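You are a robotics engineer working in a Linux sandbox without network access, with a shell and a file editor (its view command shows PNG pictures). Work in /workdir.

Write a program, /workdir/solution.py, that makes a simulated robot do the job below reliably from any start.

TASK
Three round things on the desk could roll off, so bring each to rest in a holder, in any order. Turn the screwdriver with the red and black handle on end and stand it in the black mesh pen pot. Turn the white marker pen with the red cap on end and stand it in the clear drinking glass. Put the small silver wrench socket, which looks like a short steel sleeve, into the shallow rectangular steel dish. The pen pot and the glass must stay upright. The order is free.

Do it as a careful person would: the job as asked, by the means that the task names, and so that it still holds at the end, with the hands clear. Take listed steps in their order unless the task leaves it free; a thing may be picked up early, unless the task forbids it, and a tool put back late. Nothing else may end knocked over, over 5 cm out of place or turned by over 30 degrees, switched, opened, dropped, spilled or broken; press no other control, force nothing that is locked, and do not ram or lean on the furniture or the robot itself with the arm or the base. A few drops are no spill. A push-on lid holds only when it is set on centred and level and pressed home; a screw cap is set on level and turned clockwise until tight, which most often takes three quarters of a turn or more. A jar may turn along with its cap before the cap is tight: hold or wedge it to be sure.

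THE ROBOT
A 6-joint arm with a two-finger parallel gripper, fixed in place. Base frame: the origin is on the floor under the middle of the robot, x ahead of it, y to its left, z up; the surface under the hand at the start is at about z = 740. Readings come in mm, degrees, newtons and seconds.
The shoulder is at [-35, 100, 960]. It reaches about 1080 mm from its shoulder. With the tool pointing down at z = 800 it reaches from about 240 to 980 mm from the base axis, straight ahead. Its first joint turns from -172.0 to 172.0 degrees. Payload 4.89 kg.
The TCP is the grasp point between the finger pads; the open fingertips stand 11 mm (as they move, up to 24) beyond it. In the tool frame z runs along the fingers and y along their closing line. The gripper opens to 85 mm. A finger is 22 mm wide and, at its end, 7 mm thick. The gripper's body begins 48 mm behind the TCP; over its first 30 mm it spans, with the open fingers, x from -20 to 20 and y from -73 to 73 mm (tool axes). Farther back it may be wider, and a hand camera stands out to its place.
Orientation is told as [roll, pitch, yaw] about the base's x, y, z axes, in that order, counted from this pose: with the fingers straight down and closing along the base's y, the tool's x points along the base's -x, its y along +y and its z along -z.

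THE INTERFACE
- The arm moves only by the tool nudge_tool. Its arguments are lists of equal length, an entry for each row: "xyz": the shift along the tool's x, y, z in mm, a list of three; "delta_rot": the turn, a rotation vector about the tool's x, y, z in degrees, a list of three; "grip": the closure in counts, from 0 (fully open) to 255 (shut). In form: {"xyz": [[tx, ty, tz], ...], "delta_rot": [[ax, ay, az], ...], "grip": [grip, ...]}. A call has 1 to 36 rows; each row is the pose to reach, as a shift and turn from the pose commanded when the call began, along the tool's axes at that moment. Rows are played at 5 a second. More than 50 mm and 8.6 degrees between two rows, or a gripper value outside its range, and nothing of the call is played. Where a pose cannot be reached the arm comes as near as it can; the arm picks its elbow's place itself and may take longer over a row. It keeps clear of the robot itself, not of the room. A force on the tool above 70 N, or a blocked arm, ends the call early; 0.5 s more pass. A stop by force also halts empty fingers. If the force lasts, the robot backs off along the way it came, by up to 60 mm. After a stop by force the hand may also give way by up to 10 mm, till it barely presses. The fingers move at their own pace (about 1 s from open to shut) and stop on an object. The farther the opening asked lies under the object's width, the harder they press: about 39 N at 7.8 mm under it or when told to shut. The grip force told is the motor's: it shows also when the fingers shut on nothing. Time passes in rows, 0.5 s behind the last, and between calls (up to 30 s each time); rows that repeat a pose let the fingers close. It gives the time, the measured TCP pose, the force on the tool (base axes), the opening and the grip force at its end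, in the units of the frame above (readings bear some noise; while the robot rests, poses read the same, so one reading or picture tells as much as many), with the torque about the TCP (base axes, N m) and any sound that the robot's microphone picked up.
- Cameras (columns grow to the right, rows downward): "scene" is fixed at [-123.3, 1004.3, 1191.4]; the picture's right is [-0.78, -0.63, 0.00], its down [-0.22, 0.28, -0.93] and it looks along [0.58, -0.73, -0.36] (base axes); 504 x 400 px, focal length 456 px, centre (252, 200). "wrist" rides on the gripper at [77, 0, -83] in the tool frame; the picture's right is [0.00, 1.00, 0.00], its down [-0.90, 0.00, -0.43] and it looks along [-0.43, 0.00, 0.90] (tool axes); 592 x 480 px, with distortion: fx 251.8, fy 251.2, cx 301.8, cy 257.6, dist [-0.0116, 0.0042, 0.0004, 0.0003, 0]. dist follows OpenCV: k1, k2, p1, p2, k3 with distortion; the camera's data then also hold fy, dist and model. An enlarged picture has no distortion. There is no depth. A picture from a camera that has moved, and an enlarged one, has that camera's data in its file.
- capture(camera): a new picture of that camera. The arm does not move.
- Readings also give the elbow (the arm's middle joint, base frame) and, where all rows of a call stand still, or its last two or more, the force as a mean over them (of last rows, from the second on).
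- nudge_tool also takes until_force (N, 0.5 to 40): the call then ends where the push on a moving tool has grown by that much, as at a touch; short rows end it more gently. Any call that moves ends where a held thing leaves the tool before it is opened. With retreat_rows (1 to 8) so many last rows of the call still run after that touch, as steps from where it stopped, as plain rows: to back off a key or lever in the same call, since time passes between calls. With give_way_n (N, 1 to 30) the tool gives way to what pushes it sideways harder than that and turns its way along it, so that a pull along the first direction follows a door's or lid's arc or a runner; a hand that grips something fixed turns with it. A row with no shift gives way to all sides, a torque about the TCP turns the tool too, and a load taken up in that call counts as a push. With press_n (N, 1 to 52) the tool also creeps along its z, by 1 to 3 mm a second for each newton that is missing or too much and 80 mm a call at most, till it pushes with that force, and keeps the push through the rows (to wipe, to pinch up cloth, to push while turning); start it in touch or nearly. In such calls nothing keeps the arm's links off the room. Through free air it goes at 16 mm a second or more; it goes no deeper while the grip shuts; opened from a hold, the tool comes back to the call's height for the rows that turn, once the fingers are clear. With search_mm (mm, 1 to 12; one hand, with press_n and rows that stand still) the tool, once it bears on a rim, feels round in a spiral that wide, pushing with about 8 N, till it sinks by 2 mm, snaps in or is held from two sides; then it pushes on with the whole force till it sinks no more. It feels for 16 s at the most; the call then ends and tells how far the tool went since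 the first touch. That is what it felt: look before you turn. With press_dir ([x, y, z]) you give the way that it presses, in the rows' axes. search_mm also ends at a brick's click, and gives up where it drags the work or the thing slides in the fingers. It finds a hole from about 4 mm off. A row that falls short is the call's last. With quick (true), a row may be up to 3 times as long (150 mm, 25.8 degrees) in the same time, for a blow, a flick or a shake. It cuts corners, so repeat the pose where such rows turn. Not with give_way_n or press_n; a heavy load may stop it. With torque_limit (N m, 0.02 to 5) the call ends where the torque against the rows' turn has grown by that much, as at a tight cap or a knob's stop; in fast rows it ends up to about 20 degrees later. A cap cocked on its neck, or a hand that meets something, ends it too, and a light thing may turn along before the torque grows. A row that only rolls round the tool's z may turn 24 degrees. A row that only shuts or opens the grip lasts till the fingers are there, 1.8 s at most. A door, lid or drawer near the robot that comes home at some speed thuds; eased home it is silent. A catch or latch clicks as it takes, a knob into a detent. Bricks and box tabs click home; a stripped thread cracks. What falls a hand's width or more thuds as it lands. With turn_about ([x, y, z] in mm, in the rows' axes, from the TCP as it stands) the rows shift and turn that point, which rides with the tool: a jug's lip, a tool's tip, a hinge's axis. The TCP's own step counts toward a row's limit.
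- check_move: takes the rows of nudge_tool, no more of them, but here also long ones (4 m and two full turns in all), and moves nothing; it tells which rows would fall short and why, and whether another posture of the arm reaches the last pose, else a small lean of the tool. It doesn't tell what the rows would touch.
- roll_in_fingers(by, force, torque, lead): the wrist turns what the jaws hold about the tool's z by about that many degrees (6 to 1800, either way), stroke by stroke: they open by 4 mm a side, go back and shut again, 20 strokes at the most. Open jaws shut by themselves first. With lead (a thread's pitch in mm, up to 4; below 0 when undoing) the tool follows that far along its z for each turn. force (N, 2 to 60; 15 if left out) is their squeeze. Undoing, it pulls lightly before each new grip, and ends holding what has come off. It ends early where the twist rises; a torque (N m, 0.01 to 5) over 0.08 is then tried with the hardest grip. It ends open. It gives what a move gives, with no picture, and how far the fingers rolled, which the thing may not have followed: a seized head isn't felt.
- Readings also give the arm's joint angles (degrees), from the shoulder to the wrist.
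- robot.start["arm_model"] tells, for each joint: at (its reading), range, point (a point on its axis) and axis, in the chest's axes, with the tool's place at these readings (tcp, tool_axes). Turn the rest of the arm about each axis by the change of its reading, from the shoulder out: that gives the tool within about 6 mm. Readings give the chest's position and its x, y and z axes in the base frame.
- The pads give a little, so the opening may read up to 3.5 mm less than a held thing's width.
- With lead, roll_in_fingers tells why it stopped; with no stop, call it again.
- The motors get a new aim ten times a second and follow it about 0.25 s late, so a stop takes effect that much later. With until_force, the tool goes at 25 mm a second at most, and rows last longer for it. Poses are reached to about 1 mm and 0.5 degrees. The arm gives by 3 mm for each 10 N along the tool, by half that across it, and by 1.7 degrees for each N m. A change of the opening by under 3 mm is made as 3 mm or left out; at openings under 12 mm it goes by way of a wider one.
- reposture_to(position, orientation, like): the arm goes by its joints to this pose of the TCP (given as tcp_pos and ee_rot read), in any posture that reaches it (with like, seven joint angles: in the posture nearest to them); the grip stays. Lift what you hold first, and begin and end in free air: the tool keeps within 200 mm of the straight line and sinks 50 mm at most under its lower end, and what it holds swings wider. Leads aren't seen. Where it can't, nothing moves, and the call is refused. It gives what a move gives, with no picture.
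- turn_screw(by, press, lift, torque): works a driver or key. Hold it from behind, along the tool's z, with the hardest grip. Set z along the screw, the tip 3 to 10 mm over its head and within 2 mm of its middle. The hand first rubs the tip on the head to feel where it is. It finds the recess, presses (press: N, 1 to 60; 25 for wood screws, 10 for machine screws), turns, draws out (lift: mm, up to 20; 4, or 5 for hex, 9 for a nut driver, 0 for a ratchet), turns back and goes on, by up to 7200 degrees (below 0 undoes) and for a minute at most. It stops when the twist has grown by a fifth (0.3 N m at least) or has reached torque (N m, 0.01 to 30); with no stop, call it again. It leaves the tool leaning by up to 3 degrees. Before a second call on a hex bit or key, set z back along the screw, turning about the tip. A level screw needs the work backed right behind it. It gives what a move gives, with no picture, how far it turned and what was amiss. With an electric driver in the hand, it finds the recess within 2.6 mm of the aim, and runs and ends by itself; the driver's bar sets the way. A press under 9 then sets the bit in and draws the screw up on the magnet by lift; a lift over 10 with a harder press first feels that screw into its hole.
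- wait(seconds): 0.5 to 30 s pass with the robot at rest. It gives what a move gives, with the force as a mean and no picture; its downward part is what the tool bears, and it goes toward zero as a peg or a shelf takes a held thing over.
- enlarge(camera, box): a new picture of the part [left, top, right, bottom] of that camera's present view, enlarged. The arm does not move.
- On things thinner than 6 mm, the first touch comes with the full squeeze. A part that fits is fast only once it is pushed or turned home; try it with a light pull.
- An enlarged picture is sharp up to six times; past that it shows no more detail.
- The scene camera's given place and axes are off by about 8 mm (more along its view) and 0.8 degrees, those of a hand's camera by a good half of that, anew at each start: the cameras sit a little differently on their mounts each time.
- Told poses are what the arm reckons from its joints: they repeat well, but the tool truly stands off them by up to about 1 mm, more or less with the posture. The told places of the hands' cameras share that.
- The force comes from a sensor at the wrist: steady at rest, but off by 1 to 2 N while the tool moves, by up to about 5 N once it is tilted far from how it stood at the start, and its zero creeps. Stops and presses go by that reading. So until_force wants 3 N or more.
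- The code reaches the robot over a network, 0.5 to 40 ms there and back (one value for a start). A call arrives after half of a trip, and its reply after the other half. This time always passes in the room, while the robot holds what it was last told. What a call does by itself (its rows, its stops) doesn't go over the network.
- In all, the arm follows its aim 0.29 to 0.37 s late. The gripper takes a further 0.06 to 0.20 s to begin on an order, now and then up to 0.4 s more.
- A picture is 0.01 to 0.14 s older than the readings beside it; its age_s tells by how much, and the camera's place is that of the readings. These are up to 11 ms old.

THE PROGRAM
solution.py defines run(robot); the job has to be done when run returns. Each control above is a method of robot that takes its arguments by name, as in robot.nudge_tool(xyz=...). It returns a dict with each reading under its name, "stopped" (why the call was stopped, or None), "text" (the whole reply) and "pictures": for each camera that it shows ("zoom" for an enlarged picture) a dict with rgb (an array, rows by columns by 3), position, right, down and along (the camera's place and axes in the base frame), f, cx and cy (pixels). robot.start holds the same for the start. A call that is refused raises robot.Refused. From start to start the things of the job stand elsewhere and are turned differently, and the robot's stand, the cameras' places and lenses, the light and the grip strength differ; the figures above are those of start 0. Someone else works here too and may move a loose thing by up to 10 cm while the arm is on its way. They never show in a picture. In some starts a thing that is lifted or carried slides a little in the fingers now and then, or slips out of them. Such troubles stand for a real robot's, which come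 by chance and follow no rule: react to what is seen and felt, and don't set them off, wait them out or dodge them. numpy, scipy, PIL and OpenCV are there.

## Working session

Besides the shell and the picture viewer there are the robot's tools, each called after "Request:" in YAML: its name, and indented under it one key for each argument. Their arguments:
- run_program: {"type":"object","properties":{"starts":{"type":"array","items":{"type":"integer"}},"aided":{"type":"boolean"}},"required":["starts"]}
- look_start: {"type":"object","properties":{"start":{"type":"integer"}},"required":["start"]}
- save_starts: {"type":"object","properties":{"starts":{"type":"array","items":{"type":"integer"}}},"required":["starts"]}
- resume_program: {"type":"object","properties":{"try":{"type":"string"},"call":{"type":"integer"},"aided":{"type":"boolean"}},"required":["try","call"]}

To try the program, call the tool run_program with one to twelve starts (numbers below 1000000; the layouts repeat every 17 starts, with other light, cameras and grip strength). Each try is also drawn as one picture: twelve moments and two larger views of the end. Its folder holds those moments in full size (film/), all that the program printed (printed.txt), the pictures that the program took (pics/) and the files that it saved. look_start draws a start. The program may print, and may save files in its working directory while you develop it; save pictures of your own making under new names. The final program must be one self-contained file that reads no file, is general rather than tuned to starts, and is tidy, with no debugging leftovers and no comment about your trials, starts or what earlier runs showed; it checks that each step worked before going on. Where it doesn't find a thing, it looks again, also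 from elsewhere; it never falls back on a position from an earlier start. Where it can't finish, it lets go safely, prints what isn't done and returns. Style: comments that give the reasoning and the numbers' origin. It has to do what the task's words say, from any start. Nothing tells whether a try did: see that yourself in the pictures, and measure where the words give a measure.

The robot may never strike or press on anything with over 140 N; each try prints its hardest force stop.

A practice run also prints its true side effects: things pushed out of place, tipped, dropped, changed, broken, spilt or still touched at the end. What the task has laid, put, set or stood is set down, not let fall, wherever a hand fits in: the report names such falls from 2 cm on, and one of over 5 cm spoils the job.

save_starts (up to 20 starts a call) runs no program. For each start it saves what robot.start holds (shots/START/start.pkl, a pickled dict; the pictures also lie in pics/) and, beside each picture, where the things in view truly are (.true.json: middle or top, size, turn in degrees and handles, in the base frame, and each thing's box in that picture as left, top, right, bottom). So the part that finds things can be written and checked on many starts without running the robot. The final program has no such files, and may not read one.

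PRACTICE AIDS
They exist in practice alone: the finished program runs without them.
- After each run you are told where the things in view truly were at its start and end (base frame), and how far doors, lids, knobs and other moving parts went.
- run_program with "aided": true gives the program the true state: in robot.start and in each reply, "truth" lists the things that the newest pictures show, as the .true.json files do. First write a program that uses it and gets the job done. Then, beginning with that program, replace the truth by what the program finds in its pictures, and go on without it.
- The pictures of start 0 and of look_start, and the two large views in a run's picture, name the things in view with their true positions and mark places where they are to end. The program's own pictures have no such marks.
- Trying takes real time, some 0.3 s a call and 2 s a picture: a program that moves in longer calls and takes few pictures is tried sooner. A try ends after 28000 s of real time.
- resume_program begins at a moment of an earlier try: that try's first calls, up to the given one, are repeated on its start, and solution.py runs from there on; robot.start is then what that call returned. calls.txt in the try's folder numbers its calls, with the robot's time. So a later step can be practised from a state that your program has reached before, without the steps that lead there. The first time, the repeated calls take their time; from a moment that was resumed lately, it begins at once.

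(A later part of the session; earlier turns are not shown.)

```bash
cd /workdir; cat src/50_shapes.py src/60_desk.py
```

```text
# ---------------------------------------------------------------- finding things

def ramp(value, nothing, full):
    return ((value - nothing) / (full - nothing)).clip(0, 1)


def red(rgb):
    """Pure red only: the brown floor and orange things have more green than blue."""
    r, g, b = np.moveaxis(rgb, -1, 0)
    return ramp((r - g - np.abs(g - b)) / (r + 0.08), 0.12, 0.32)


def black(rgb):
    return ramp(rgb.max(axis=-1), 0.65, 0.45) * (1 - red(rgb))


def pale(rgb):
    return ramp(rgb.min(axis=-1), 0.35, 0.55)


def not_red(rgb):
    return 1 - red(rgb)


def not_black(rgb):
    return 1 - black(rgb)


def grey(rgb):
    """Without colour, as steel is."""
    return ramp(np.ptp(rgb, axis=-1) / (rgb.max(axis=-1) + 0.2), 0.35, 0.2)


def silver(rgb):
    """Grey, and not as dark as black plastic."""
    return grey(rgb) * ramp(rgb.max(axis=-1), 0.2, 0.4)


def blur(image, cells):
    if np.iscomplexobj(image):
        return blur(image.real, cells) + 1j * blur(image.imag, cells)
    return cv2.GaussianBlur(image, (0, 0), cells)


def slope(rgb):
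    """The relative change of brightness from cell to cell, as complex numbers."""
    gy, gx = np.gradient(blur(np.log(rgb.mean(axis=-1) + 0.2), 0.8))
    return gx + 1j * gy


def edge(rgb):
    """Sharp edges and thin lines, by their doubled angle so that bright and dark ones count alike.

    Taking off the mean slope removes the soft edges of shadows. Each edge is scaled by
    the strongest nearby, or by the grain (1 % a cell), so the light doesn't matter.
    """
    slopes = slope(rgb)
    doubled = (slopes - blur(slopes, 1.5)) ** 2
    return blur(doubled, 0.8) / (cv2.dilate(blur(np.abs(doubled), 0.8), np.ones((3, 3))) + 0.01 ** 2)


def plain(rgb):
    """Bare desk: pale, without colour and without edges."""
    return pale(rgb) * grey(rgb) * ramp(np.abs(slope(rgb)), 0.04, 0.015)


def busy(rgb):
    """Full of highlights and dark streaks, as chrome is."""
    return ramp(blur(np.abs(slope(rgb)), 1.5), 0.01, 0.05)


def spot(rgb, step):
    """Darker than its surroundings, and under 30 mm across."""
    light = blur(rgb.mean(axis=-1), 1.5 / step)
    size = int(15 / step) * 2 + 1
    around = cv2.morphologyEx(light, cv2.MORPH_CLOSE, np.ones((size, size)))
    return ramp(1 - light / (around + 0.01), 0.04, 0.35) * grey(rgb)


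def fuse(views, grid, feature, height):
    """The mean over the views of a feature of the level plane at this height.

    What lies at that height adds up, all else smears. Near views count for more.
    """
    points = grid.at(height)
    total, weights = 0, 1e-3
    for view in views:
        rgb, seen = view.sample(points)
        weight = cv2.erode(seen, np.ones((5, 5))) * 300 ** 2 / ((points - view.eye) ** 2).sum(axis=-1)
        values = spot(rgb, grid.step) if feature is spot else feature(rgb)
        total, weights = total + values * weight, weights + weight
    return (total / weights).astype(np.complex64 if feature is edge else np.float32)


@dataclass
class Part:
    """Places on a thing (x + iy about its middle) where a feature shows, and an edge's normals."""
    feature: object
    height: float
    points: np.ndarray
    normals: object = 1

    def weights(self, spin):
        """What to multiply the feature's values by to get their mean, with the thing turned by spin."""
        even = np.full(len(self.points), 1 / len(self.points), np.float32)
        return (even * np.conj(self.normals * spin) ** 2).astype(np.complex64) if self.feature is edge else even


def patch(feature, height, start, end, width):
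    u, v = np.meshgrid(np.linspace(start, end, 13)[1::2], np.linspace(-width / 2, width / 2, 9)[1::2])
    return Part(feature, height, (u + 1j * v).ravel())


def arc(feature, height, radius, start=0, end=360, count=16):
    normals = np.exp(1j * np.radians(np.linspace(start, end, count, endpoint=False)))
    return Part(feature, height, radius * normals, normals)


def stroke(feature, height, start, end):
    return Part(feature, height, np.linspace(start, end, 25)[1::2], 1j * (end - start) / abs(end - start))


def outline(length, width):
    corners = [complex(length * a, width * b) / 2 for a, b in ((1, 1), (-1, 1), (-1, -1), (1, -1))]
    return [(corners[k - 1], corners[k]) for k in range(4)]


def sides(feature, height, length, width):
    return [stroke(feature, height, start, end) for start, end in outline(length, width)]


def flanks(feature, height, start, end, offset):
    return [stroke(feature, height, start + 1j * y, end + 1j * y) for y in (-offset, offset)]


def rim(height, radius):
    return [arc(edge, height, radius, start, start + 120) for start in (0, 120, 240)]


@dataclass
class Wall:
    """A piece of a thing's bulk: all within a radius of a line, from the desk up to a height."""
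    start: complex
    end: complex
    radius: float
    height: float


@dataclass
class Shape:
    """How a thing looks from above. A match needs all parts: their geometric mean is its score."""
    parts: list
    yaws: range
    enough: float       # a score that lies between the thing's own and those of its look-alikes
    walls: list
    small: bool = False

    @property
    def radius(self):
        return max(np.abs(part.points).max() for part in self.parts)


@dataclass
class Sighting:
    shape: Shape
    place: np.ndarray       # the thing's middle, at the desk's height
    yaw: float
    score: float            # 1 is just enough

    @property
    def frame(self):
        return pose_of(self.place) @ turn(UP, self.yaw)

    @property
    def sure(self):
        return self.score >= 1

    def local(self, xy):
        """Places as x + iy in the thing's frame."""
        return (xy[..., 0] + 1j * xy[..., 1] - complex(*self.place[:2])) * np.exp(-1j * np.radians(self.yaw))


# Sizes were measured in enlarged pictures. A yaw points to the marker's cap and to the
# screwdriver's tip. The colours of a round body show about half a radius over its axis.
MARKER = Shape([patch(red, 13, 21, 67.5, 17), patch(red, 13, -67.5, -59, 16), patch(pale, 13, -57, 17, 12),
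                *flanks(not_red, 13, 21, 67, 17)], range(0, 360, 4), 0.82, [Wall(-59, 59, 11, 21)])
SCREWDRIVER = Shape([patch(red, 24, -102, -86, 26), patch(black, 24, -86, -25, 30), patch(red, 20, -25, 0, 26),
                     *flanks(not_red, 20, -102, 0, 22), *flanks(edge, 8, 8, 100, 2.5), patch(spot, 5, 86, 102, 3),
                     *flanks(not_black, 8, 10, 100, 11)], range(0, 360, 3), 0.66,
                    [Wall(-86, -15, 17, 32), Wall(0, 100, 4, 15)])
POT = Shape([*rim(97, 38.5), arc(black, 4, 27), arc(black, 4, 12)], range(1), 0.46, [Wall(0, 0, 40, 98)])
GLASS = Shape([*rim(91, 38), arc(not_black, 4, 22)], range(1), 0.5, [Wall(0, 0, 40, 92)])
DISH = Shape([*sides(edge, 19, 118, 88), *sides(edge, 1, 118, 88), patch(grey, 10, -55, 55, 80),
              patch(not_black, 10, -35, 35, 50)], range(0, 180, 4), 0.4,
             [Wall(start, end, 1, 20) for start, end in outline(118, 88)])
SOCKET = Shape([*rim(28, 7.5), arc(spot, 28, 4), *(arc(silver, 20, 8, start, start + 120) for start in (0, 120, 240)),
                arc(plain, 14, 26, count=24), arc(plain, 14, 38, count=24)], range(1), 0.54, [Wall(0, 0, 9, 28)], True)
FALLEN_SOCKET = Shape([*sides(edge, 9, 28, 18), patch(spot, 12, -14, 14, 16),
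                       *(patch(feature, 12, 0, end, 16) for feature in (silver, busy) for end in (-14, 14)),
                       arc(plain, 9, 24, count=24), arc(plain, 9, 36, count=24)],
                      range(0, 180, 10), 0.42, [Wall(-8, 8, 10, 18)], True)
SHAPES = {"socket": [SOCKET, FALLEN_SOCKET], "marker": [MARKER], "screwdriver": [SCREWDRIVER],
          "dish": [DISH], "glass": [GLASS], "pot": [POT]}


def visible_part(sighting, view, edges_only):
    """The shape without the points that the view doesn't show, or None if that leaves too little."""
    wanted, parts = [part for part in sighting.shape.parts if part.feature is edge or not edges_only], []
    for part in wanted:
        points = part.points * np.exp(1j * np.radians(sighting.yaw))
        places = sighting.place + np.column_stack([points.real, points.imag, np.full(len(points), part.height)])
        # A point only counts if it is in view with the thing a little off as well.
        seen = view.sample(places + 5 * np.array([X, Y, -X, -Y])[:, None])[1].all(axis=0)
        if seen.mean() > 0.2:
            parts.append(replace(part, points=part.points[seen], normals=(part.normals * np.ones(len(seen)))[seen]))
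    return replace(sighting.shape, parts=parts) if len(parts) >= 0.5 * len(wanted) else None


def match(shape, views, grid, allowed, count=1):
    """The best places of a shape among the allowed cells of a grid, best first."""
    maps = {key: fuse(views, grid, *key) for key in {(part.feature, part.height) for part in shape.parts}}
    scores, yaws = coarse_scores(shape, maps, grid)
    scores *= allowed
    found = []
    for _ in range(count):
        best = np.unravel_index(scores.argmax(), scores.shape)
        found.append(refine(shape, maps, grid, grid.xy[best], yaws[best]) if scores[best]
                     else Sighting(shape, np.r_[grid.xy.mean(axis=(0, 1)), DESK], 0, 0))
        scores[distance(grid.xy, grid.xy[best]) < 25] = 0
    return sorted(found, key=lambda sighting: -sighting.score)


def coarse_scores(shape, maps, grid):
    """The shape's best score and yaw at every cell, tried about every 2.5 mm."""
    size, stride = len(grid.xy), max(1, round(2.5 / grid.step))
    border = int(shape.radius / grid.step) + 2
    padded = {key: np.pad(image, border) for key, image in maps.items()}
    scores, yaws = np.zeros((size, size), np.float32), np.zeros((size, size))
    for yaw in shape.yaws:
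        spin, score = np.exp(1j * np.radians(yaw)), 1
        for part in shape.parts:
            image, total = padded[part.feature, part.height], 0
            for point, weight in zip(part.points * spin / grid.step, part.weights(spin)):
                row, column = border + round(point.imag), border + round(point.real)
                total = total + weight * image[row:row + size:stride, column:column + size:stride]
            score = score * total.real.clip(1e-3) ** (1 / len(shape.parts))
        better = score > scores[::stride, ::stride]
        scores[::stride, ::stride][better], yaws[::stride, ::stride][better] = score[better], yaw
    return scores, yaws


def refine(shape, maps, grid, xy, yaw):
    smooth = {key: blur(image, 1.0 / grid.step) for key, image in maps.items()}

    def score(x):
        spin, total = np.exp(1j * np.radians(x[2] if len(shape.yaws) > 1 else 0)), 1
        for part in shape.parts:
            cells = (part.points * spin + complex(*(x[:2] - grid.corner))) / grid.step
            values = ndimage.map_coordinates(smooth[part.feature, part.height], [cells.imag, cells.real], order=1)
            total *= max(1e-3, (values @ part.weights(spin)).real)
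        return total ** (1 / len(shape.parts))

    start = np.r_[xy, yaw]
    best = minimize(lambda x: -score(x), start, method="Nelder-Mead",
                    options={"initial_simplex": np.vstack([start, start + 2 * np.eye(3)]), "xatol": 0.1})
    return Sighting(shape, np.r_[best.x[:2], DESK], best.x[2], -best.fun / shape.enough)


def floor_edges(dish, view):
    """The area in mm² that sharp edges cover on the dish's floor."""
    grid = Grid(dish.place, 75, 0.5)
    # Only the floor that shows through the mouth counts, 5 mm clear of the walls.
    mouth = grid.xy + (view.eye[:2] - grid.xy) * 19 / (view.eye[2] - DESK)
    local = dish.local(np.array([grid.xy, mouth]))
    floor = ((np.abs(local.real) < 54) & (np.abs(local.imag) < 39)).all(axis=0)
    return (np.abs(fuse([view], grid, edge, 1))[floor] > 0.5).sum() * grid.step ** 2


def socket_is_in(dish, wide, close):
    """Its outline and bore make 130 mm of edges, each 1.5 mm wide; the bare floor has only soft reflections."""
    return np.mean([floor_edges(dish, view) for view in close]) > 85


def red_level(holder, views, radius, heights):
    """The most red that every view shows at one place, this near a holder's axis and at one of these heights."""
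    grid = Grid(holder.place, radius + 5, 1.0)
    near = distance(grid.xy, holder.place[:2]) < radius
    levels = [[blur(fuse([view], grid, red, height), 2)[near] for height in heights] for view in views]
    return np.min(levels, axis=0).max()


def marker_is_in(glass, wide, close):
    """Both its ends are red, and the upper one stands out of the glass, upright or leaning over the rim."""
    return red_level(glass, wide, 52, range(115, 145, 5)) > 0.35


def screwdriver_is_in(pot, wide, close):
    """The red collar of its handle is in the pot's mouth."""
    return red_level(pot, wide, 28, range(85, 105, 5)) > 0.35


# ---------------------------------------------------------------- the map of the desk

TALL = ("glass", "pot")     # they can be knocked over, and are too deep for the fingers


def bare(rgb):
    return ramp(rgb.min(axis=-1), 0.62, 0.76) * grey(rgb)


def plan_gap(xy, sighting, wall):
    """The level distance from places to one wall of a thing."""
    local, span = sighting.local(xy), wall.end - wall.start
    share = ((local - wall.start) / span).real.clip(0, 1) if span else 0
    return np.abs(local - wall.start - share * span) - wall.radius


class Desk:
    """Where the things of the job are, and how much room the rest leaves."""

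    LEVELS = np.arange(0, 160, 4)

    def __init__(self, views):
        self.grid = Grid(WORK_CENTRE, WORK_HALF, 4.0)
        self.things, self.filled, self.distances = {}, {}, None
        self.bumps = []     # places where a finger may have met something on its way down
        self.covered = np.zeros(self.grid.xy.shape[:2], bool)
        top = largest(fuse(views, self.grid, bare, 0) > 0.6).astype(np.uint8)
        top = cv2.fillConvexPoly(np.zeros_like(top), cv2.convexHull(cv2.findNonZero(top)), 1)
        self.inland = ndimage.distance_transform_edt(top, sampling=4)       # each cell's distance from the edge

    def holds(self, shape, xy):
        """Where a thing may be: on the desk and within the arm's reach.

        Keys, knobs and the ends of tools can pass for a small thing, so that also has to be on open desk.
        """
        cell = self.grid.cell(xy)
        return (self.inland[cell] > 0) & (distance(xy, SHOULDER[:2]) < 1080) & ~(self.covered[cell] & shape.small)

    def search(self, shapes, views, place, reach):
        """The best sighting within this distance of a place. A later shape is only tried if needed."""
        found = []
        for shape in shapes:
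            step = (0.5 if shape.small else 1.0) if reach < 50 else 1.5
            grid = Grid(place, shape.radius + reach + 5, step)
            found += match(shape, views, grid, self.holds(shape, grid.xy) & (distance(grid.xy, place[:2]) < reach))
            if found[-1].sure:
                break
        return max(found, key=lambda sighting: sighting.score)

    def carve(self, views):
        """Map all that isn't a thing of the job.

        Wherever bare desk is seen through a place, that place is empty. What is left
        encloses the clutter with some to spare on top, so it is cut off at the height
        of the tallest near the work, the transmitter's sticks.
        """
        standing = self.inland > 12
        for sighting in self.things.values():
            gap = np.min([plan_gap(self.grid.xy, sighting, wall) for wall in sighting.shape.walls], axis=0)
            standing &= ~ndimage.binary_fill_holes(gap < 22)        # with its shadow
        heights = np.full(standing.shape, -1)
        for level in range(4, 72, 8):
            standing = ndimage.binary_opening(standing & (fuse(views, self.grid, bare, level) < 0.35))
            heights[standing] = level + 4
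        self.distances = ndimage.distance_transform_edt(self.LEVELS > heights[..., None], sampling=4).astype(np.float32)
        # Patches of over 2000 mm² are more than the socket with its shadow.
        patches, _ = ndimage.label((fuse(views, self.grid, plain, 8) < 0.3) & (self.inland > 20))
        large = (patches > 0) & (np.bincount(patches.ravel())[patches] * self.grid.step ** 2 > 2000)
        self.covered = ndimage.binary_fill_holes(large) & (distance(self.grid.xy, self.things["socket"].place[:2]) > 25)

    def gaps(self, balls, without=None):
        """Each ball's distance from the things of the job, and from the clutter."""
        height, radius = balls[..., 2] - DESK, balls[..., 3]
        known = np.full(height.shape, np.inf)
        for name, sighting in self.things.items():
            for wall in (sighting.shape.walls + self.filled.get(name, [])) * (name != without):
                beside, over = plan_gap(balls, sighting, wall), height - wall.height
                known = np.minimum(known, np.hypot(beside.clip(0), over.clip(0)) + np.maximum(beside, over).clip(max=0))
        level = np.rint(height / 4).astype(int).clip(0, len(self.LEVELS) - 1)
        clutter = self.distances[(*self.grid.cell(balls), level)] + (height - self.LEVELS[-1]).clip(0)
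        return known - radius, clutter - radius

    def room(self, poses, balls):
        """For each pose the least gap left by the arm and these balls on the tool, the desk included."""
        balls = np.concatenate([carried(poses, balls), arm_balls(poses)], axis=-2)
        return np.min([*self.gaps(balls), balls[..., 2] - DESK - balls[..., 3]], axis=(0, -1))

    def peril(self, poses, load):
        """For each pose, a cost for how badly a slip of the load would end.

        It may roll off the desk, the sooner the nearer the edge and the longer the
        fall, or it may land on the clutter, or on or in a tall holder.
        """
        balls = carried(poses, load)
        middle, fall = balls.mean(axis=-2)[..., :2], (balls[..., 2] - balls[..., 3]).min(axis=-1) - DESK
        cell = self.grid.cell(middle)
        off_desk = np.exp(-self.inland[cell] / (25 + fall / 3)) + 3 * (self.inland[cell] < 10)
        on_tall = sum(np.exp(-(distance(middle, self.things[name].place[:2]) / 55) ** 2) for name in TALL)
        return (fall / 230) ** 2 + off_desk + on_tall + np.exp(-self.distances[..., 0][cell] / 20) / 2

    def above(self, pose):
        """The lowest pose over this one that is clear of what lies flat, and has room for the open hand."""
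        poses = [raised(pose, height) for height in range(70, 300, 15)]
        return next((higher for higher in poses if self.room(higher, hand_balls(85)) > 10), poses[-1])

    def crowding(self, poses, opening, without=None):
        """A cost for each pose of the hand, endless where it can't be taken or would touch a known thing.

        The clutter's map errs on the large side, so it counts for less and bars nothing.
        """
        balls = np.concatenate([carried(poses, hand_balls(opening)), arm_balls(poses)], axis=-2)
        known, clutter = self.gaps(balls, without)
        known[..., PADS:] = np.minimum(known, balls[..., 2] - DESK - balls[..., 3])[..., PADS:]
        spare = slack(poses)
        cost = (np.exp(-known / 7) + 0.3 * np.exp(-clutter.clip(-15) / 7)).sum(axis=-1) + np.exp(-spare.clip(0) / 8)
        return np.where((spare > 0) & (known.min(axis=-1) > 1), cost, np.inf)
```

```bash
cd /workdir; cat src/65_hold.py src/70_plan.py
```

```text
# ---------------------------------------------------------------- things that don't lie flat

SPARE = 22      # the fingers open by so much over a width: enough for the errors of seeing, and still slim

# Things as stacks of cylinders, from the end that goes down: (from, to, radius, whether it is red).
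# They were measured in pictures of the held thing; its rounded ends are left out.
SOCKET_BANDS = [(0, 28, 9, False)]
MARKER_CAP_UP = [(1, 7.5, 8, True), (7.5, 87.5, 8.5, False), (87.5, 133.5, 9.5, True)]
MARKER_CAP_DOWN = [(135 - end, 135 - start, *rest) for start, end, *rest in reversed(MARKER_CAP_UP)]
SCREWDRIVER_TIP_UP = [(5, 14, 15, True), (14, 76.5, 17, False), (76.5, 101, 13, True), (101, 204, 3, False)]

# Frames at the ends of a lying rod, with x leading out of it. The screwdriver lies 4 degrees off level.
CAP, PLUG = shift(67.5, 0, 9), turn(UP, 180) @ shift(67.5, 0, 9)
BUTT = turn(UP, 180) @ shift(102, 0, 18) @ turn(Y, -4)
RODS = {"marker": (PLUG, MARKER_CAP_UP), "screwdriver": (BUTT, SCREWDRIVER_TIP_UP)}


@dataclass
class Hold:
    """How a thing sits in the hand.

    Its foot is the point that is to be set down, with z up and x away from the wrist.
    The camera is always on the foot's side of the fingers, and so sees the foot.
    """
    foot: np.ndarray        # in the tool frame
    bands: list
    width: float            # where it is gripped

    def fits(self, opening):
        """Whether shut fingers have the thing between them; their pads give by up to 3.5 mm."""
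        return abs(opening - self.width) < 4.5

    @property
    def balls(self):
        return carried(self.foot, np.array([(0, 0, z, radius) for start, end, radius, _ in self.bands
                                            for z in np.arange(max(start, radius), end, 8)], float))


def rod_scores(feet, axes, bands, view):
    """For places of a rod's foot and its axes, how well the view shows red on its red bands and none around them."""
    beside = unit(np.cross(axes, feet - view.eye))
    poses = pose_of(feet, np.stack([np.cross(beside, axes), beside, axes], axis=-1))
    redness = np.where(view.free > 0, red(view.rgb), 0.5).astype(np.float32)
    scores = []
    for start, end, radius, _ in (band for band in bands if band[3]):
        # Three lines along the side that faces the camera, and one beside either flank.
        lines = [(-radius, 0), *((-0.9 * radius, b * 0.4 * radius) for b in (-1, 1)),
                 *((-0.1 * radius, b * (radius + 2.5)) for b in (-1, 1))]
        points = np.array([(x, y, z, 0) for x, y in lines for z in np.arange(start - 7.5, end + 8)])
        on_band = (np.abs(points[:, 1]) < radius) & (start < points[:, 2]) & (points[:, 2] < end)
        u, v = np.moveaxis(view.pixel(carried(poses, points)[..., :3]).astype(np.float32), -1, 0)
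        values = cv2.remap(redness, u, v, cv2.INTER_LINEAR, borderValue=0.5)
        scores += [values[:, on_band].mean(axis=1), 1 - values[:, ~on_band].mean(axis=1)]
    return np.prod(scores, axis=0) ** (1 / len(scores))


def seen_hold(hold, view, pose):
    """A rod's hold as a view shows it, and the score of that fit.

    Between flat pads a rod can only slide along itself and pivot about their closing
    line. A coarse search over both, in mm and degrees, is followed by a fine one.
    """
    foot, pinch = hold.foot, shift(-3, 0, 16)
    for reach in (30, 3):
        steps = np.linspace(-reach, reach, 31)
        pivots = pinch @ turn(Y, steps) @ np.linalg.inv(pinch)
        feet = (pivots[:, None] @ foot @ pose_of(np.outer(steps, UP))).reshape(-1, 4, 4)
        scores = rod_scores(place_of(pose @ feet), (pose @ feet)[:, :3, 2], hold.bands, view)
        foot = feet[scores.argmax()]
    return replace(hold, foot=foot), scores.max()


def red_lumps(views, place):
    """The middles of the pieces of space near a place that are red in every view."""
    grid, heights = Grid(place, 200, 2.0), np.arange(0, 150, 2)
    inside = np.min([[fuse([view], grid, red, height) for height in heights] for view in views], axis=0) > 0.5
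    labels, _ = ndimage.label(inside)
    large = 1 + np.flatnonzero(np.bincount(labels.ravel())[1:] > 20)
    return np.reshape(ndimage.center_of_mass(inside, labels, large), (-1, 3))[:, ::-1] * 2 + [*grid.corner, DESK]


def rod_in_space(name, views, place):
    end, bands = RODS[name]
    first, second = ((start + stop) / 2 for start, stop, _, is_red in bands if is_red)
    pairs = np.array([(a, b) for a, b in permutations(red_lumps(views, place), 2) if abs(distance(a, b) - second + first) < 12])
    if not len(pairs):
        return None
    axes = unit(pairs[:, 1] - pairs[:, 0])
    feet = pairs.mean(axis=1) - axes * (first + second) / 2
    scores = np.min([rod_scores(feet, axes, bands, view) for view in views], axis=0)
    return feet[scores.argmax()], axes[scores.argmax()], np.sort(scores)[::-1], pairs[scores.argmax()]


# ---------------------------------------------------------------- grips and releases

@dataclass
class Task:
    thing: str
    holder: str
    floor: float        # heights of the holder's inside floor and of its rim
    rim: float
    lean: float         # of the thing when it is let go
    play: float         # how far it may slide in the fingers without that being seen
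    stand_off: tuple    # how far short of the holder, and beside it, the hand stops to see it
    is_in: object       # tells from views of the holder whether the thing is in it


@dataclass
class Grip:
    hand: np.ndarray        # in the thing's frame
    hold: Hold
    cost: float


def hand_over(site, pitch, width, height):
    """The hand pitched about its closing line over a site, with its lowest corner at this height.

    Also gives how far that corner then reaches past the site.
    """
    tip = fingertip(width)
    hand = turn(Y, 180 - pitch) @ turn(UP, 180) @ shift(4 * np.sign(pitch), 0, 5 - tip)
    corners = np.array([(x, y * ((width + SPARE) / 2 + 7), tip, 0) for x in (-11, 11) for y in (-1, 1)])
    sink = (carried(site @ hand, corners)[:, 2].min() - height) / site[2, 2]
    return site @ shift(z=-sink) @ hand, sink - carried(hand, corners)[:, 2].min()


def socket_grips(yaws, height, lowest, width=18):
    """Grips from above, about this height and with the fingertips no lower than that; a pitch gains reach."""
    for yaw, pitch in product(yaws, range(-60, 61, 10)):
        foot = turn(UP, yaw)
        hand, _ = hand_over(foot @ shift(z=height), pitch, width, lowest)
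        yield Grip(hand, Hold(np.linalg.inv(hand) @ foot, SOCKET_BANDS, width), (pitch / 25) ** 2)


def rod_grips(axis, bands, reach, width, pitches=range(0, 45, 5), best=30):
    """Grips on a lying rod, this far from its foot; axis is a frame at the foot, with x leading out of it.

    Pitched toward the foot now, the hand will still point downward when the rod
    stands on end, which keeps the wrist up off the desk.
    """
    for pitch, sideways in product(pitches, range(-15, 16, 5)):
        along = axis @ turn(X, sideways)
        hand, bite = hand_over(along @ shift(-reach), pitch, width, 1.5)
        if bite > 4.5:      # past the rod's axis, by more than the pads' rounded corners
            foot = np.linalg.inv(hand) @ along @ turn(X, 180) @ turn(Y, -90)
            yield Grip(hand, Hold(foot, bands, width), ((pitch - best) / 20) ** 2 + (sideways / 10) ** 2)


def grips(shape):
    """The grips with which a thing of this shape can go into its holder, and those that only serve to move it."""
    if shape is SOCKET:
        return [*socket_grips(range(0, 360, 20), 18, 8)], []
    if shape is FALLEN_SOCKET:
        # By its sides, or by its ends: it may have rolled up against something.
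        return [*socket_grips((0, 180), 9, 1.5), *socket_grips((90, 270), 9, 1.5, 28)], []
    any_pitch = range(-40, 41, 10), 0
    if shape is MARKER:
        # Far from the foot, as the fingers have to stay over the glass; either end may go down.
        cap, plug = shift(67.5, 0, 9), turn(UP, 180) @ shift(67.5, 0, 9)
        return ([*rod_grips(cap, MARKER_CAP_DOWN, 115, 18), *rod_grips(plug, MARKER_CAP_UP, 115, 18)],
                [grip for reach in (20, 45, 67, 90) for grip in rod_grips(cap, MARKER_CAP_DOWN, reach, 18, *any_pitch)])
    # The heavy handle goes down: on its tip, the screwdriver would hang over the rim of the
    # light pot. So it is held by the shaft, close to the handle. It lies 4 degrees off level.
    butt = turn(UP, 180) @ shift(102, 0, 18) @ turn(Y, -4)
    return ([*rod_grips(butt, SCREWDRIVER_TIP_UP, 123, 6)],
            [grip for reach in (30, 52) for grip in rod_grips(butt, SCREWDRIVER_TIP_UP, reach, 33, *any_pitch)])


BEFORE, OVER, INSIDE, SEATED, AWAY = range(5)


def releases(task, hold, holder):
    """The hand's five poses on the way in and out, for each way: a yaw about the holder, and a side.

    First the hand stands off, and sees the holder beside what it holds. Up to the rim
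    it points down far enough to see that. The thing then goes in along its own axis.
    """
    (short, aside), pitch = task.stand_off, np.degrees(np.arcsin(-hold.foot[2, 2]))
    bow = turn(Y, max(0, 38 - pitch - task.lean))
    middle, depth = shift(z=(task.floor + task.rim) / 2) @ turn(Y, task.lean), (task.rim - task.floor) / 2
    over, inside, seated = (middle @ shift(z=z) for z in (depth + 22, depth / 4 + task.play, -depth))
    hands = np.array([[shift(-short, side * aside, 3) @ over @ bow, over @ bow, inside, seated, seated]
                      for side in (-1, 1)]) @ np.linalg.inv(hold.foot)
    hands[:, AWAY] = shift(z=15) @ hands[:, AWAY] @ shift(z=-80)
    return (pose_of(holder.place) @ turn(UP, np.arange(0, 360, 10))[:, None, None] @ hands).reshape(-1, 5, 4, 4)


def best_release(desk, task, hold, start):
    """The cost and the way of the best release for a hand that comes from start; endless if there is none."""
    poses = releases(task, hold, desk.things[task.holder])
    passing = desk.gaps(carried(poses[:, :INSIDE], hold.balls), task.thing)[0].min(axis=-1)
    ways = np.flatnonzero((slack(poses).min(axis=1) > 0) & (passing.min(axis=1) > 5))
    if not len(ways):
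        return np.inf, None
    poses, before = poses[ways], poses[ways, BEFORE]
    tight = (desk.crowding(poses[:, :AWAY], hold.width, task.thing).mean(axis=1)
             + desk.crowding(poses[:, SEATED:], hold.width + SPARE, task.thing).mean(axis=1)
             + np.exp(([25, 0] - passing[ways]) / 7).sum(axis=1))        # a route wants 25 mm round a rod
    far = distance(place_of(before), place_of(start)) / 1000 + np.abs(joints(before) - joints(start))[:, 2] / 500
    costs = tight + far + 2 * desk.peril(before, hold.balls)
    return costs.min(), ways[costs.argmin()]


def grip_costs(desk, task, options):
    """A cost for each grip; it is high where the fingers have met something before."""
    costs = []
    for grip in options:
        pose, opening = desk.things[task.thing].frame @ grip.hand, grip.hold.width + SPARE
        again = sum(np.exp(-(distance(finger_places(pose, opening), bump) / 12) ** 2).sum() for bump in desk.bumps)
        costs.append(grip.cost + desk.crowding(pose, opening, task.thing) + 4 * again)
    return np.array(costs)


def best_grip(desk, task, options):
    """The least cost of taking the thing and putting it into its holder, the grip, and the thing's frame."""
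    frame, costs = desk.things[task.thing].frame, grip_costs(desk, task, options)
    best, least = None, np.inf
    for index in costs.argsort():
        if costs[index] >= least:
            break
        grip = options[index]
        total = costs[index] + best_release(desk, task, grip.hold, frame @ grip.hand)[0]
        if total < least:
            best, least = grip, total
    return least, best, frame


DETOUR = 4      # the cost of handling a thing twice; a finger inside the mapped clutter costs about 6


def best_move(desk, task, direct, loose):
    """The same if the thing is first taken in any way and laid down nearby; the frame is where it is to lie."""
    start, options = desk.things[task.thing].frame, direct + loose
    costs = grip_costs(desk, task, options)
    grip = options[costs.argmin()]
    for next_grip in sorted(direct, key=lambda each: each.cost):
        release = best_release(desk, task, next_grip.hold, start @ next_grip.hand)[0]
        if release < np.inf:
            break
    steps = np.array(list(product(range(-160, 161, 20), range(-160, 161, 20), [0])))
    frames = (pose_of(steps)[:, None] @ start @ turn(UP, np.arange(0, 360, 30))).reshape(-1, 4, 4)
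    body = carried(frames @ grip.hand, grip.hold.balls)
    # It has to lie free, and 50 mm from the desk's edge, as it may roll a little.
    free = (np.min(desk.gaps(body, task.thing), axis=0) > 15) & (desk.inland[desk.grid.cell(body)] > 50)
    frames = frames[free.all(axis=1)]
    if not len(frames):
        return np.inf, None, None
    totals = distance(place_of(frames), place_of(start)) / 200 + sum(
        desk.crowding(frames @ each.hand, each.hold.width + SPARE, task.thing) for each in (grip, next_grip))
    return DETOUR + costs.min() + totals.min() + release, grip, frames[totals.argmin()]


def plan_grip(desk, task):
    """The grip, and the thing's frame for laying it down again: where it is, unless it is better moved first."""
    direct, loose = grips(desk.things[task.thing].shape)
    plans = [best_grip(desk, task, direct)]
    if plans[0][0] > DETOUR:
        plans.append(best_move(desk, task, direct, loose))
    cost, grip, frame = min(plans, key=lambda plan: plan[0])
    if cost == np.inf:
        raise DeadEnd(f"the hand has no room or reach at the {task.thing} or the {task.holder}")
    return grip, frame


def lowest_way(desk, start, goal, balls, share=0.0, aside=0.0):
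    """Up, across and down, as low as leaves 12 mm all round; None if no height will do.

    The way across may bend aside, at some share of its length. All that stands on the
    desk is mapped as columns, so going straight up or down loses no room.
    """
    left = np.cross(UP, heading(np.degrees(np.arctan2(*place_of(goal - start)[1::-1]))))
    for height in range(int(min(start[2, 3], goal[2, 3]) - DESK), 400, 10):
        corners = [raised(start, height), raised(goal, height)]
        if aside:
            straight = [corners[0], *between(*corners, 15)]
            corners.insert(1, shift(*aside * left) @ straight[int(share * len(straight))])
        across = np.array([corners[0], *through(corners, 15)])
        if slack(across).min() > min(0, slack(start) - 1) and desk.room(across, balls).min() > 12:
            return through([start, *corners, goal])
    return None


def route(desk, start, goal, balls, load=None):
    """The lowest straight way; with a load, a short way on which a slip would do little harm."""
    def cost(way):
        return desk.peril(way, load).sum() + distance(place_of(way[1:]), place_of(way[:-1])).sum() / 70

    bends = [] if load is None else product((0, 0.3, 0.6), (-130, -65, 65, 130))
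    ways = [way for bend in ((), *bends) if (way := lowest_way(desk, start, goal, balls, *bend)) is not None]
    if not ways:
        raise Setback("there is no clear way for the hand")
    return ways[0] if load is None else min(ways, key=cost)


# Holders' sizes are from enlarged pictures. A rod is let go leaning a little, away from
# the hand, so that it settles against the far rim and not against the fingers. The socket
# has no marks that would show a slide, and the pads cover 20 mm of it.
TASKS = [
    Task("socket", "dish", floor=1.5, rim=20, lean=0, play=20, stand_off=(10, 0), is_in=socket_is_in),
    Task("marker", "glass", floor=10, rim=92, lean=10, play=0, stand_off=(90, 50), is_in=marker_is_in),
    Task("screwdriver", "pot", floor=4, rim=98, lean=6, play=0, stand_off=(90, 75), is_in=screwdriver_is_in),
]
```

```bash
cd /workdir; cat src/80_job.py; cat dev/hooks.py dev/drop.py
```

```text
# ---------------------------------------------------------------- the job

# Two passes over the desk: (bearing, distance from the shoulder, outward tilt, roll). The
# camera changes sides between them, which is what shows its mount's error.
SWEEP = ([(bearing, 640, 15, 90) for bearing in (5, 25, 45, 65, 85)]
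         + [(bearing, 780, -10, -90) for bearing in (75, 55, 35, 15, -5)])
SWEEP_HEIGHT = 270          # the fingers pass over a standing screwdriver


class Job:
    def __init__(self, robot):
        self.robot, self.arm = robot, Arm(robot)
        self.mount, self.desk, self.sweeps = np.zeros(6), None, 0
        self.guesses = {}                       # for each thing, the sightings to follow up first
        self.lengths = {}                       # of the things that have been in the hand
        self.hold, self.rest = None, None       # while one is held: how, and the hand's pose for laying it down
        self.doubted = {}                       # for each thing, where a last look has lately missed it

    # ---- moving and looking

    def balls(self):
        """The hand and what it holds, in the tool frame."""
        balls = hand_balls(self.arm.opening)
        return np.concatenate([balls, self.hold.balls]) if self.hold else balls

    def travel(self, goal):
        if self.desk is None:
            self.arm.go(goal)
            return
        balls, load = hand_balls(self.arm.opening), None
        if self.hold:
            # A rod may sag by some 6 degrees on the way: a tenth of its reach from the fingers.
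            load = self.hold.balls
            load[:, 3] += np.linalg.norm(load[:, :3], axis=1) / 10
            balls = np.concatenate([balls, load])
        self.arm.follow(route(self.desk, self.arm.pose, goal, balls, load))

    def look(self):
        picture = self.robot.capture(camera="wrist")["pictures"]["wrist"]
        return View(picture, self.mount, carried(self.arm.pose, self.balls()))

    def zoom(self, view, sighting):
        """An enlarged picture of the part of the view that is round a sighting."""
        radius, heights = sighting.shape.radius + 25, {0, *(part.height for part in sighting.shape.parts)}
        ring = [radius * heading(angle) + height * UP for angle in range(0, 360, 30) for height in heights]
        pixels, size = view.pixel(sighting.place + np.array(ring)), view.free.shape[::-1]
        low, high = pixels.min(axis=0).clip(0, size), pixels.max(axis=0).clip(0, size)
        if min(high - low) < 20:
            return view
        picture = self.robot.enlarge(camera="wrist", box=[int(v) for v in (*low, *high)])["pictures"]["zoom"]
        return View(picture, self.mount, view.hidden, view.white)

    def sweep(self):
        """Go over the whole desk and note where each thing seems to be. Each new sweep looks from other places."""
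        views, poses, offset = [], [], (0, 10, -6)[self.sweeps % 3]
        self.sweeps += 1
        for bearing, radius, tilt, roll in SWEEP:
            outward = heading(bearing + offset)
            place = SHOULDER * [1, 1, 0] + radius * outward + (DESK + SWEEP_HEIGHT) * UP
            self.travel(aimed(place, unit(outward * np.tan(np.radians(tilt)) - UP), roll))
            views.append(self.look())
            poses.append(self.arm.pose)
        first = self.desk is None
        if first:
            self.mount = calibrate(views, poses)
            views = [View(view.picture, self.mount, view.hidden) for view in views]
            self.desk = Desk(views)
        grid = Grid(WORK_CENTRE, WORK_HALF, 2.0)
        for name, shapes in SHAPES.items():
            # Only what has been handled may have fallen over.
            found = [guess for shape in (shapes[:1] if first else shapes)
                     for guess in match(shape, views, grid, self.desk.holds(shape, grid.xy), count=3)]
            best = max(found, key=lambda guess: guess.score)
            self.guesses[name] = [guess for guess in found if guess.score >= 0.85 * best.score]
            if first:
                self.desk.things[name] = best
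        if first:
            self.desk.carve(views)

    def viewpoint(self, target, tilt, roll):
        """A pose that shows the target in the open part of the picture, beyond the fingers."""
        outward = unit((target - SHOULDER) * [1, 1, 0])
        ray = unit(np.array([-0.15, 0, 1]))
        for back, more in product(range(270, 500, 50), range(0, 41, 8)):
            z = unit(outward * np.tan(np.radians(tilt + more)) - UP)
            axes = aimed(target - 150 * z, z, roll)[:3, :3]
            pose = pose_of(target - axes @ (CAMERA + back * ray), axes)
            if slack(pose) > 3 and self.desk.room(pose, self.balls()) > 25:
                return pose
        raise Setback("there is no place to look from")

    def inspect(self, name, guess):
        """The best sighting at the guess, or as far from it as the thing may have strayed; and its views.

        It is seen from two sides: half a turn of the camera cancels what is left of its error.
        """
        for _ in range(3):
            wide, close = [], []
            side = 1 if joints(self.arm.pose)[2] > 0 else -1
            for tilt, roll in ((22, 80 * side), (6, -80 * side)):
                self.travel(self.viewpoint(guess.place + guess.shape.walls[0].height / 2 * UP, tilt, roll))
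                wide.append(self.look())
                close.append(self.zoom(wide[-1], guess))
            self.notice(wide, name)
            seen = self.desk.search(SHAPES[name], close, guess.place, 15)
            guess = self.desk.search(SHAPES[name], wide, guess.place, 200)
            if distance(guess.place, seen.place) < 15 or guess.score < max(0.6, seen.score):
                break
        return seen, wide, close

    def note(self, name, sighting):
        self.desk.things[name], self.guesses[name] = sighting, [sighting]

    def notice(self, views, besides):
        """Keep the map up to date with other things that have been moved; the socket is too small to tell so."""
        for name, old in self.desk.things.items():
            if name not in (besides, "socket"):
                new = self.desk.search([old.shape], views, old.place, 120)
                if new.sure and distance(new.place, old.place) > 15:
                    self.note(name, new)

    def find(self, name):
        """Look closely where the thing should be; failing that, sweep the desk again. Gives the views."""
        for attempt in range(3):
            if attempt:
                self.sweep()
            seen = [self.inspect(name, guess) for guess in self.guesses[name]]
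            best, *views = max(seen, key=lambda each: each[0].score)
            if best.sure:
                self.note(name, best)
                return views
        raise DeadEnd(f"the {name} was not found")

    # ---- checks

    def misses(self, name, wide):
        """Whether a view shows a thing's place, but not the thing in it."""
        old = self.desk.things[name]
        close = self.zoom(wide, old)
        # The hand's own shade changes the colours in a holder, but not its edges.
        shape = visible_part(old, close, edges_only=bool(self.hold))
        if shape is None:
            return False
        new = self.desk.search([shape], [close], old.place, 20)
        return new.score < 0.7 or distance(new.place, old.place) > 9

    def watch(self, name, wide):
        """Start over if a last look misses a thing, or half shows it elsewhere.

        But not twice at one place: by then a better look has found it there.
        """
        old = self.desk.things[name]
        if distance(old.place, self.doubted.get(name, 0)) > 5:
            new = self.desk.search([old.shape], [wide], old.place, 120)
            if (new.score > 0.7 and distance(new.place, old.place) > 15) or self.misses(name, wide):
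                self.doubted[name] = old.place
                raise Setback(f"the {name} was not where it had been")

    def check_holder(self, task, wide):
        """From the stand-off: follow the holder if it has been moved. To search farther takes an empty hand."""
        old = self.desk.things[task.holder]
        if self.misses(task.holder, wide):
            new = self.desk.search([old.shape], [wide], old.place, 130)
            if not new.sure:
                self.lay_down(task)
                raise Setback(f"the {task.holder} was not where it had been")
            self.note(task.holder, new)
            if distance(new.place, old.place) > 10:
                raise Setback(f"the {task.holder} has been moved")

    def check_hold(self, task, wide):
        """Make sure that the thing is still in the hand, and measure how a rod sits there."""
        pose, old = self.arm.pose, self.hold
        if not old.fits(self.arm.opening):
            raise Setback(f"the {task.thing} slipped out")
        if not task.play:
            view = View(wide.picture, self.mount, carried(pose, hand_balls(self.arm.opening)))
            new, score = seen_hold(old, view, pose)
            if score < 0.6:
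                self.lay_down(task)
                raise Setback(f"the {task.thing} was not seen in the hand")
            self.hold = new
            if distance(place_of(new.foot), place_of(old.foot)) > 8:
                raise Setback(f"the {task.thing} slid in the fingers")

    def is_stowed(self, task):
        """Whether the holder is seen standing, with the thing in it."""
        views = self.find(task.holder)
        if task.thing not in self.lengths or not task.is_in(self.desk.things[task.holder], *views):
            return False
        self.fill(task)
        return True

    def fill(self, task):
        """Put the thing on the map as part of its holder: a rod may lean by 30 degrees to any side."""
        length = self.lengths[task.thing]
        self.desk.filled[task.holder] = [Wall(0, 0, max(10, length / 2 - 15), task.floor + length + 5)]

    # ---- taking and putting

    def take(self, task):
        arm, desk = self.arm, self.desk
        self.find(task.thing)
        desk.filled.pop(task.holder, None)
        grip, rest = plan_grip(desk, task)
        pose = desk.things[task.thing].frame @ grip.hand
        self.travel(desk.above(pose))
        wide = self.look()
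        for name in (task.thing, *TALL):
            if distance(desk.things[name].place, place_of(pose)) < 220:
                self.watch(name, wide)
        self.notice([wide], task.thing)
        arm.set_opening(grip.hold.width + SPARE)
        if arm.feel(pose) > 4:
            desk.bumps.extend(finger_places(pose, arm.opening))
            raise Setback(f"the fingers met something over the {task.thing}")
        arm.set_opening(0)
        if not grip.hold.fits(arm.opening):
            raise Setback(f"the fingers shut to {arm.opening:.0f} mm, which is not the {task.thing}")
        self.hold, self.rest = grip.hold, rest @ grip.hand
        self.lengths[task.thing] = grip.hold.bands[-1][1]
        del desk.things[task.thing]
        arm.go(shift(z=15) @ pose, 5)

    def put(self, task):
        """Stand the held thing in its holder or, if it isn't held so that it can go in, lay it down."""
        arm, desk = self.arm, self.desk
        cost, way = best_release(desk, task, self.hold, arm.pose)
        if cost == np.inf:
            self.lay_down(task)
            raise Setback(f"the {task.thing} could not be held so that it goes into the {task.holder}")

        def pose(stage):
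            return releases(task, self.hold, desk.things[task.holder])[way, stage]

        self.travel(pose(BEFORE))
        wide = self.look()
        self.check_hold(task, wide)
        self.check_holder(task, wide)
        arm.go(pose(OVER), 15)
        wide = self.look()
        self.check_hold(task, wide)
        self.watch(task.holder, wide)
        if arm.feel(pose(INSIDE)) > 4:
            raise Setback(f"the {task.thing} did not pass the rim of the {task.holder}")
        self.watch(task.holder, self.look())
        # Aimed 12 mm under the holder's floor, the thing has to touch down about that much early.
        early = arm.feel(shift(z=-12) @ pose(SEATED), 2)
        if not 2 < early < 24 + task.play or not self.hold.fits(arm.opening):
            raise Setback(f"the {task.thing} did not touch down on the floor of the {task.holder}")
        away = pose(AWAY)
        self.let_go(task)
        self.fill(task)
        arm.go(away, 10)

    def let_go(self, task):
        """Open the fingers, and note where to look for the thing should it be missed."""
        if self.hold:
            middle = carried(self.arm.pose, self.hold.balls)[:, :2].mean(axis=0)
            self.guesses[task.thing] = [Sighting(SHAPES[task.thing][0], np.r_[middle, DESK], 0, 0)]
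        self.hold = None
        self.arm.set_opening(self.arm.opening + SPARE)

    def lay_down(self, task):
        """Lower the held thing by feel onto the desk, where it was taken or is to be taken anew, and let go."""
        sag = max(0, DESK - carried(self.rest, self.hold.balls)[:, 2].min())
        self.travel(shift(z=sag + 30) @ self.rest)
        self.arm.feel(self.rest, 2)
        self.let_go(task)

    def free_hand(self, task):
        """Unless the thing is still held: let go, rise, and open wide so that the camera sees more."""
        if self.hold:
            self.arm.settle()
            if self.hold.fits(self.arm.opening):
                return
        if self.arm.closure == 255:
            self.let_go(task)
        if self.arm.closure:
            self.arm.go(self.desk.above(self.arm.pose))
            self.arm.set_opening(85)

    def stow(self, task):
        """Work until the thing is seen in its holder; failing that, let go safely and give the reason."""
        trouble, puts = "it is not seen there", 0
        for _ in range(14):
            try:
                self.free_hand(task)
                if self.desk is None:
                    self.sweep()
                if self.hold and puts >= 4:
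                    # What keeps going wrong may be the hold itself, so the thing is taken anew.
                    self.lay_down(task)
                    continue
                if not self.hold:
                    if self.is_stowed(task):
                        return None
                    self.take(task)
                    puts = 0
                puts += 1
                self.put(task)
            except (Setback, self.robot.Refused) as setback:
                trouble = str(setback)
                if isinstance(setback, DeadEnd):
                    break
        with suppress(Setback, self.robot.Refused):
            if self.hold:
                self.lay_down(task)
            self.free_hand(task)
        return trouble


def run(robot):
    job = Job(robot)
    # The second round checks that the earlier results still hold, and takes up what is left.
    for _ in range(2):
        troubles = [job.stow(task) for task in TASKS]
    for task, trouble in zip(TASKS, troubles):
        if trouble:
            print(f"Not done: the {task.thing} is not in the {task.holder} ({trouble}).")


# ======== dev hooks (not part of the final file)
import pickle, traceback, time as _time
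LOG = []; TRUTH = {}
_NAMES={'marker':'marker pen','screwdriver':'cross screwdriver','pot':'pen pot','glass':'tumbler','dish':'steel parts dish','socket':'socket'}
class _Spy:
    def __init__(s, robot): s._r = robot; s.start = robot.start; s.Refused = robot.Refused; s.job = None; s.n = 0
    def __getattr__(s, name):
        def call(**kw):
            r = getattr(s._r, name)(**kw); s.n += 1
            TRUTH.update({t['name']: t for t in r.get('truth') or []})
            import sys
            f = sys._getframe(1); stack = []
            while f and len(stack) < 7:
                stack.append(f.f_code.co_name + ('(%s)' % f.f_locals['name'] if isinstance(f.f_locals.get('name'), str) else '')); f = f.f_back
            e = dict(n=s.n, call=name, stack=stack, task=CUR[0], pose=s.job and s.job.arm.pose, hold=s.job and s.job.hold and (s.job.hold.foot, s.job.hold.bands), mount=s.job and s.job.mount,
                     reading={k: v for k, v in r.items() if k not in ('pictures', 'text', 'truth')}, truth={n: TRUTH.get(N) for n, N in _NAMES.items()},
                     fresh=[t['name'] for t in r.get('truth') or []], things=s.job and s.job.desk and {n: (t.place, t.yaw, t.score) for n, t in s.job.desk.things.items()})
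            if name in ('capture', 'enlarge'):
                c = dict(list(r['pictures'].values())[0]); c['rgb'] = cv2.imencode('.png', c['rgb'])[1]; e['cam'] = c
                e['hidden'] = carried(s.job.arm.pose, s.job.balls())
            if r.get('stopped'): NOTE.append(f"[{s.n}] stop in {stack[2:4]}: {r['stopped'][:90]}")
            LOG.append(e); return r
        return call
NOTE = []; CUR=[None]
def _err(name, s):
    t = TRUTH.get(_NAMES[name])
    if s is None: return 'unseen'
    return f"{s.score:.2f}" + (f" e{np.linalg.norm(s.place[:2]-t['centre'][:2]):.0f}" if t else '')
def _wrap(meth, text):
    old = getattr(Job, meth)
    def new(self, *a, **kw):
        if meth=='stow': CUR[0]=a[0].thing
        try: r = old(self, *a, **kw)
        except Setback as x:
            NOTE.append(f"[{self.robot.n}] {meth}{a[:1] if a and isinstance(a[0], str) else ''} !{x}"); raise
        NOTE.append(f"[{self.robot.n}] {meth} " + text(self, a, r)); return r
    setattr(Job, meth, new)
LAST={}
def _keep(owner,name,f):
    old=owner[name] if isinstance(owner,dict) else getattr(owner,name)
    def new(*a,**k):
        r=old(*a,**k); LAST.update(f(a,r)); return r
    owner.__setitem__(name,new) if isinstance(owner,dict) else setattr(owner,name,new)
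_keep(Desk,'search',lambda a,r:dict(seen=r)); _keep(globals(),'visible_part',lambda a,r:dict(seen=None))
_keep(Arm,'feel',lambda a,r:dict(left=r)); _keep(globals(),'seen_hold',lambda a,r:dict(score=r[1],slid=distance(place_of(r[0].foot),place_of(a[0].foot))))
_wrap('inspect', lambda j, a, r: a[0] + ' ' + _err(a[0], r[0]))
_wrap('check_hold', lambda j, a, r: f'{LAST.get("score",0):.2f} d{LAST.get("slid",0):.0f}')
_wrap('stow', lambda j, a, r: str(r))
_wrap('lay_down', lambda j, a, r: '')
_wrap('misses', lambda j, a, r: a[0] + ' ' + _err(a[0], LAST['seen']) + ' MISSED' * bool(r))
_wrap('take', lambda j, a, r: f"w{j.arm.opening:.1f}")
_wrap('put', lambda j, a, r: f"left {LAST['left']:.1f}")
for _f in ('floor_edges','red_level'):
    def _g(*a,_o=globals()[_f],_f=_f):
        r=_o(*a); NOTE.append(f"{_f[:3]} {np.round(r,2)}"); return r
    globals()[_f]=_g
_init = Job.__init__
def _new_init(self, robot): _init(self, robot); robot.job = self
Job.__init__ = _new_init
_run = run
def run(robot):
    try: _run(_Spy(robot))
    except Exception: print(traceback.format_exc()[-500:])
    finally:
        pickle.dump(LOG, open('log.pkl', 'wb')); open('notes.txt', 'w').write('\n'.join(NOTE) + '\n')


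# dev: let go of the load somewhere on its way, twice for each thing
_follow = Arm.follow; _left = {}; _rng = np.random.default_rng()
def _drop(self, poses):
    import sys
    if sys._getframe(1).f_code.co_name == 'travel' and sys._getframe(2).f_code.co_name == 'put' and len(poses) > 8 and _left.setdefault(CUR[0], 2):
        _left[CUR[0]] -= 1
        k = int(_rng.integers(3, len(poses) - 1)); k0 = max(0, k - 12)
        if k0 and self.play(poses[:k0]): raise Setback('real slip')
        rows = np.linalg.inv(self.pose) @ poses[k0:k + 2]
        wide = int(np.interp(self.opening + 12, [0, 15.1, 32.5, 48.4, 65.3, 85], [255, 210, 160, 110, 60, 0]))
        self.reading = self.robot.nudge_tool(xyz=place_of(rows).tolist(), grip=[255] * (len(rows) - 3) + [wide] * 3,
            delta_rot=Rotation.from_matrix(rows[:, :3, :3]).as_rotvec(degrees=True).tolist())
        self.set_opening(0)
        raise Setback(f'DROP {k}/{len(poses)} at {np.round(place_of(self.pose))}')
    return _follow(self, poses)
Arm.follow = _drop
```

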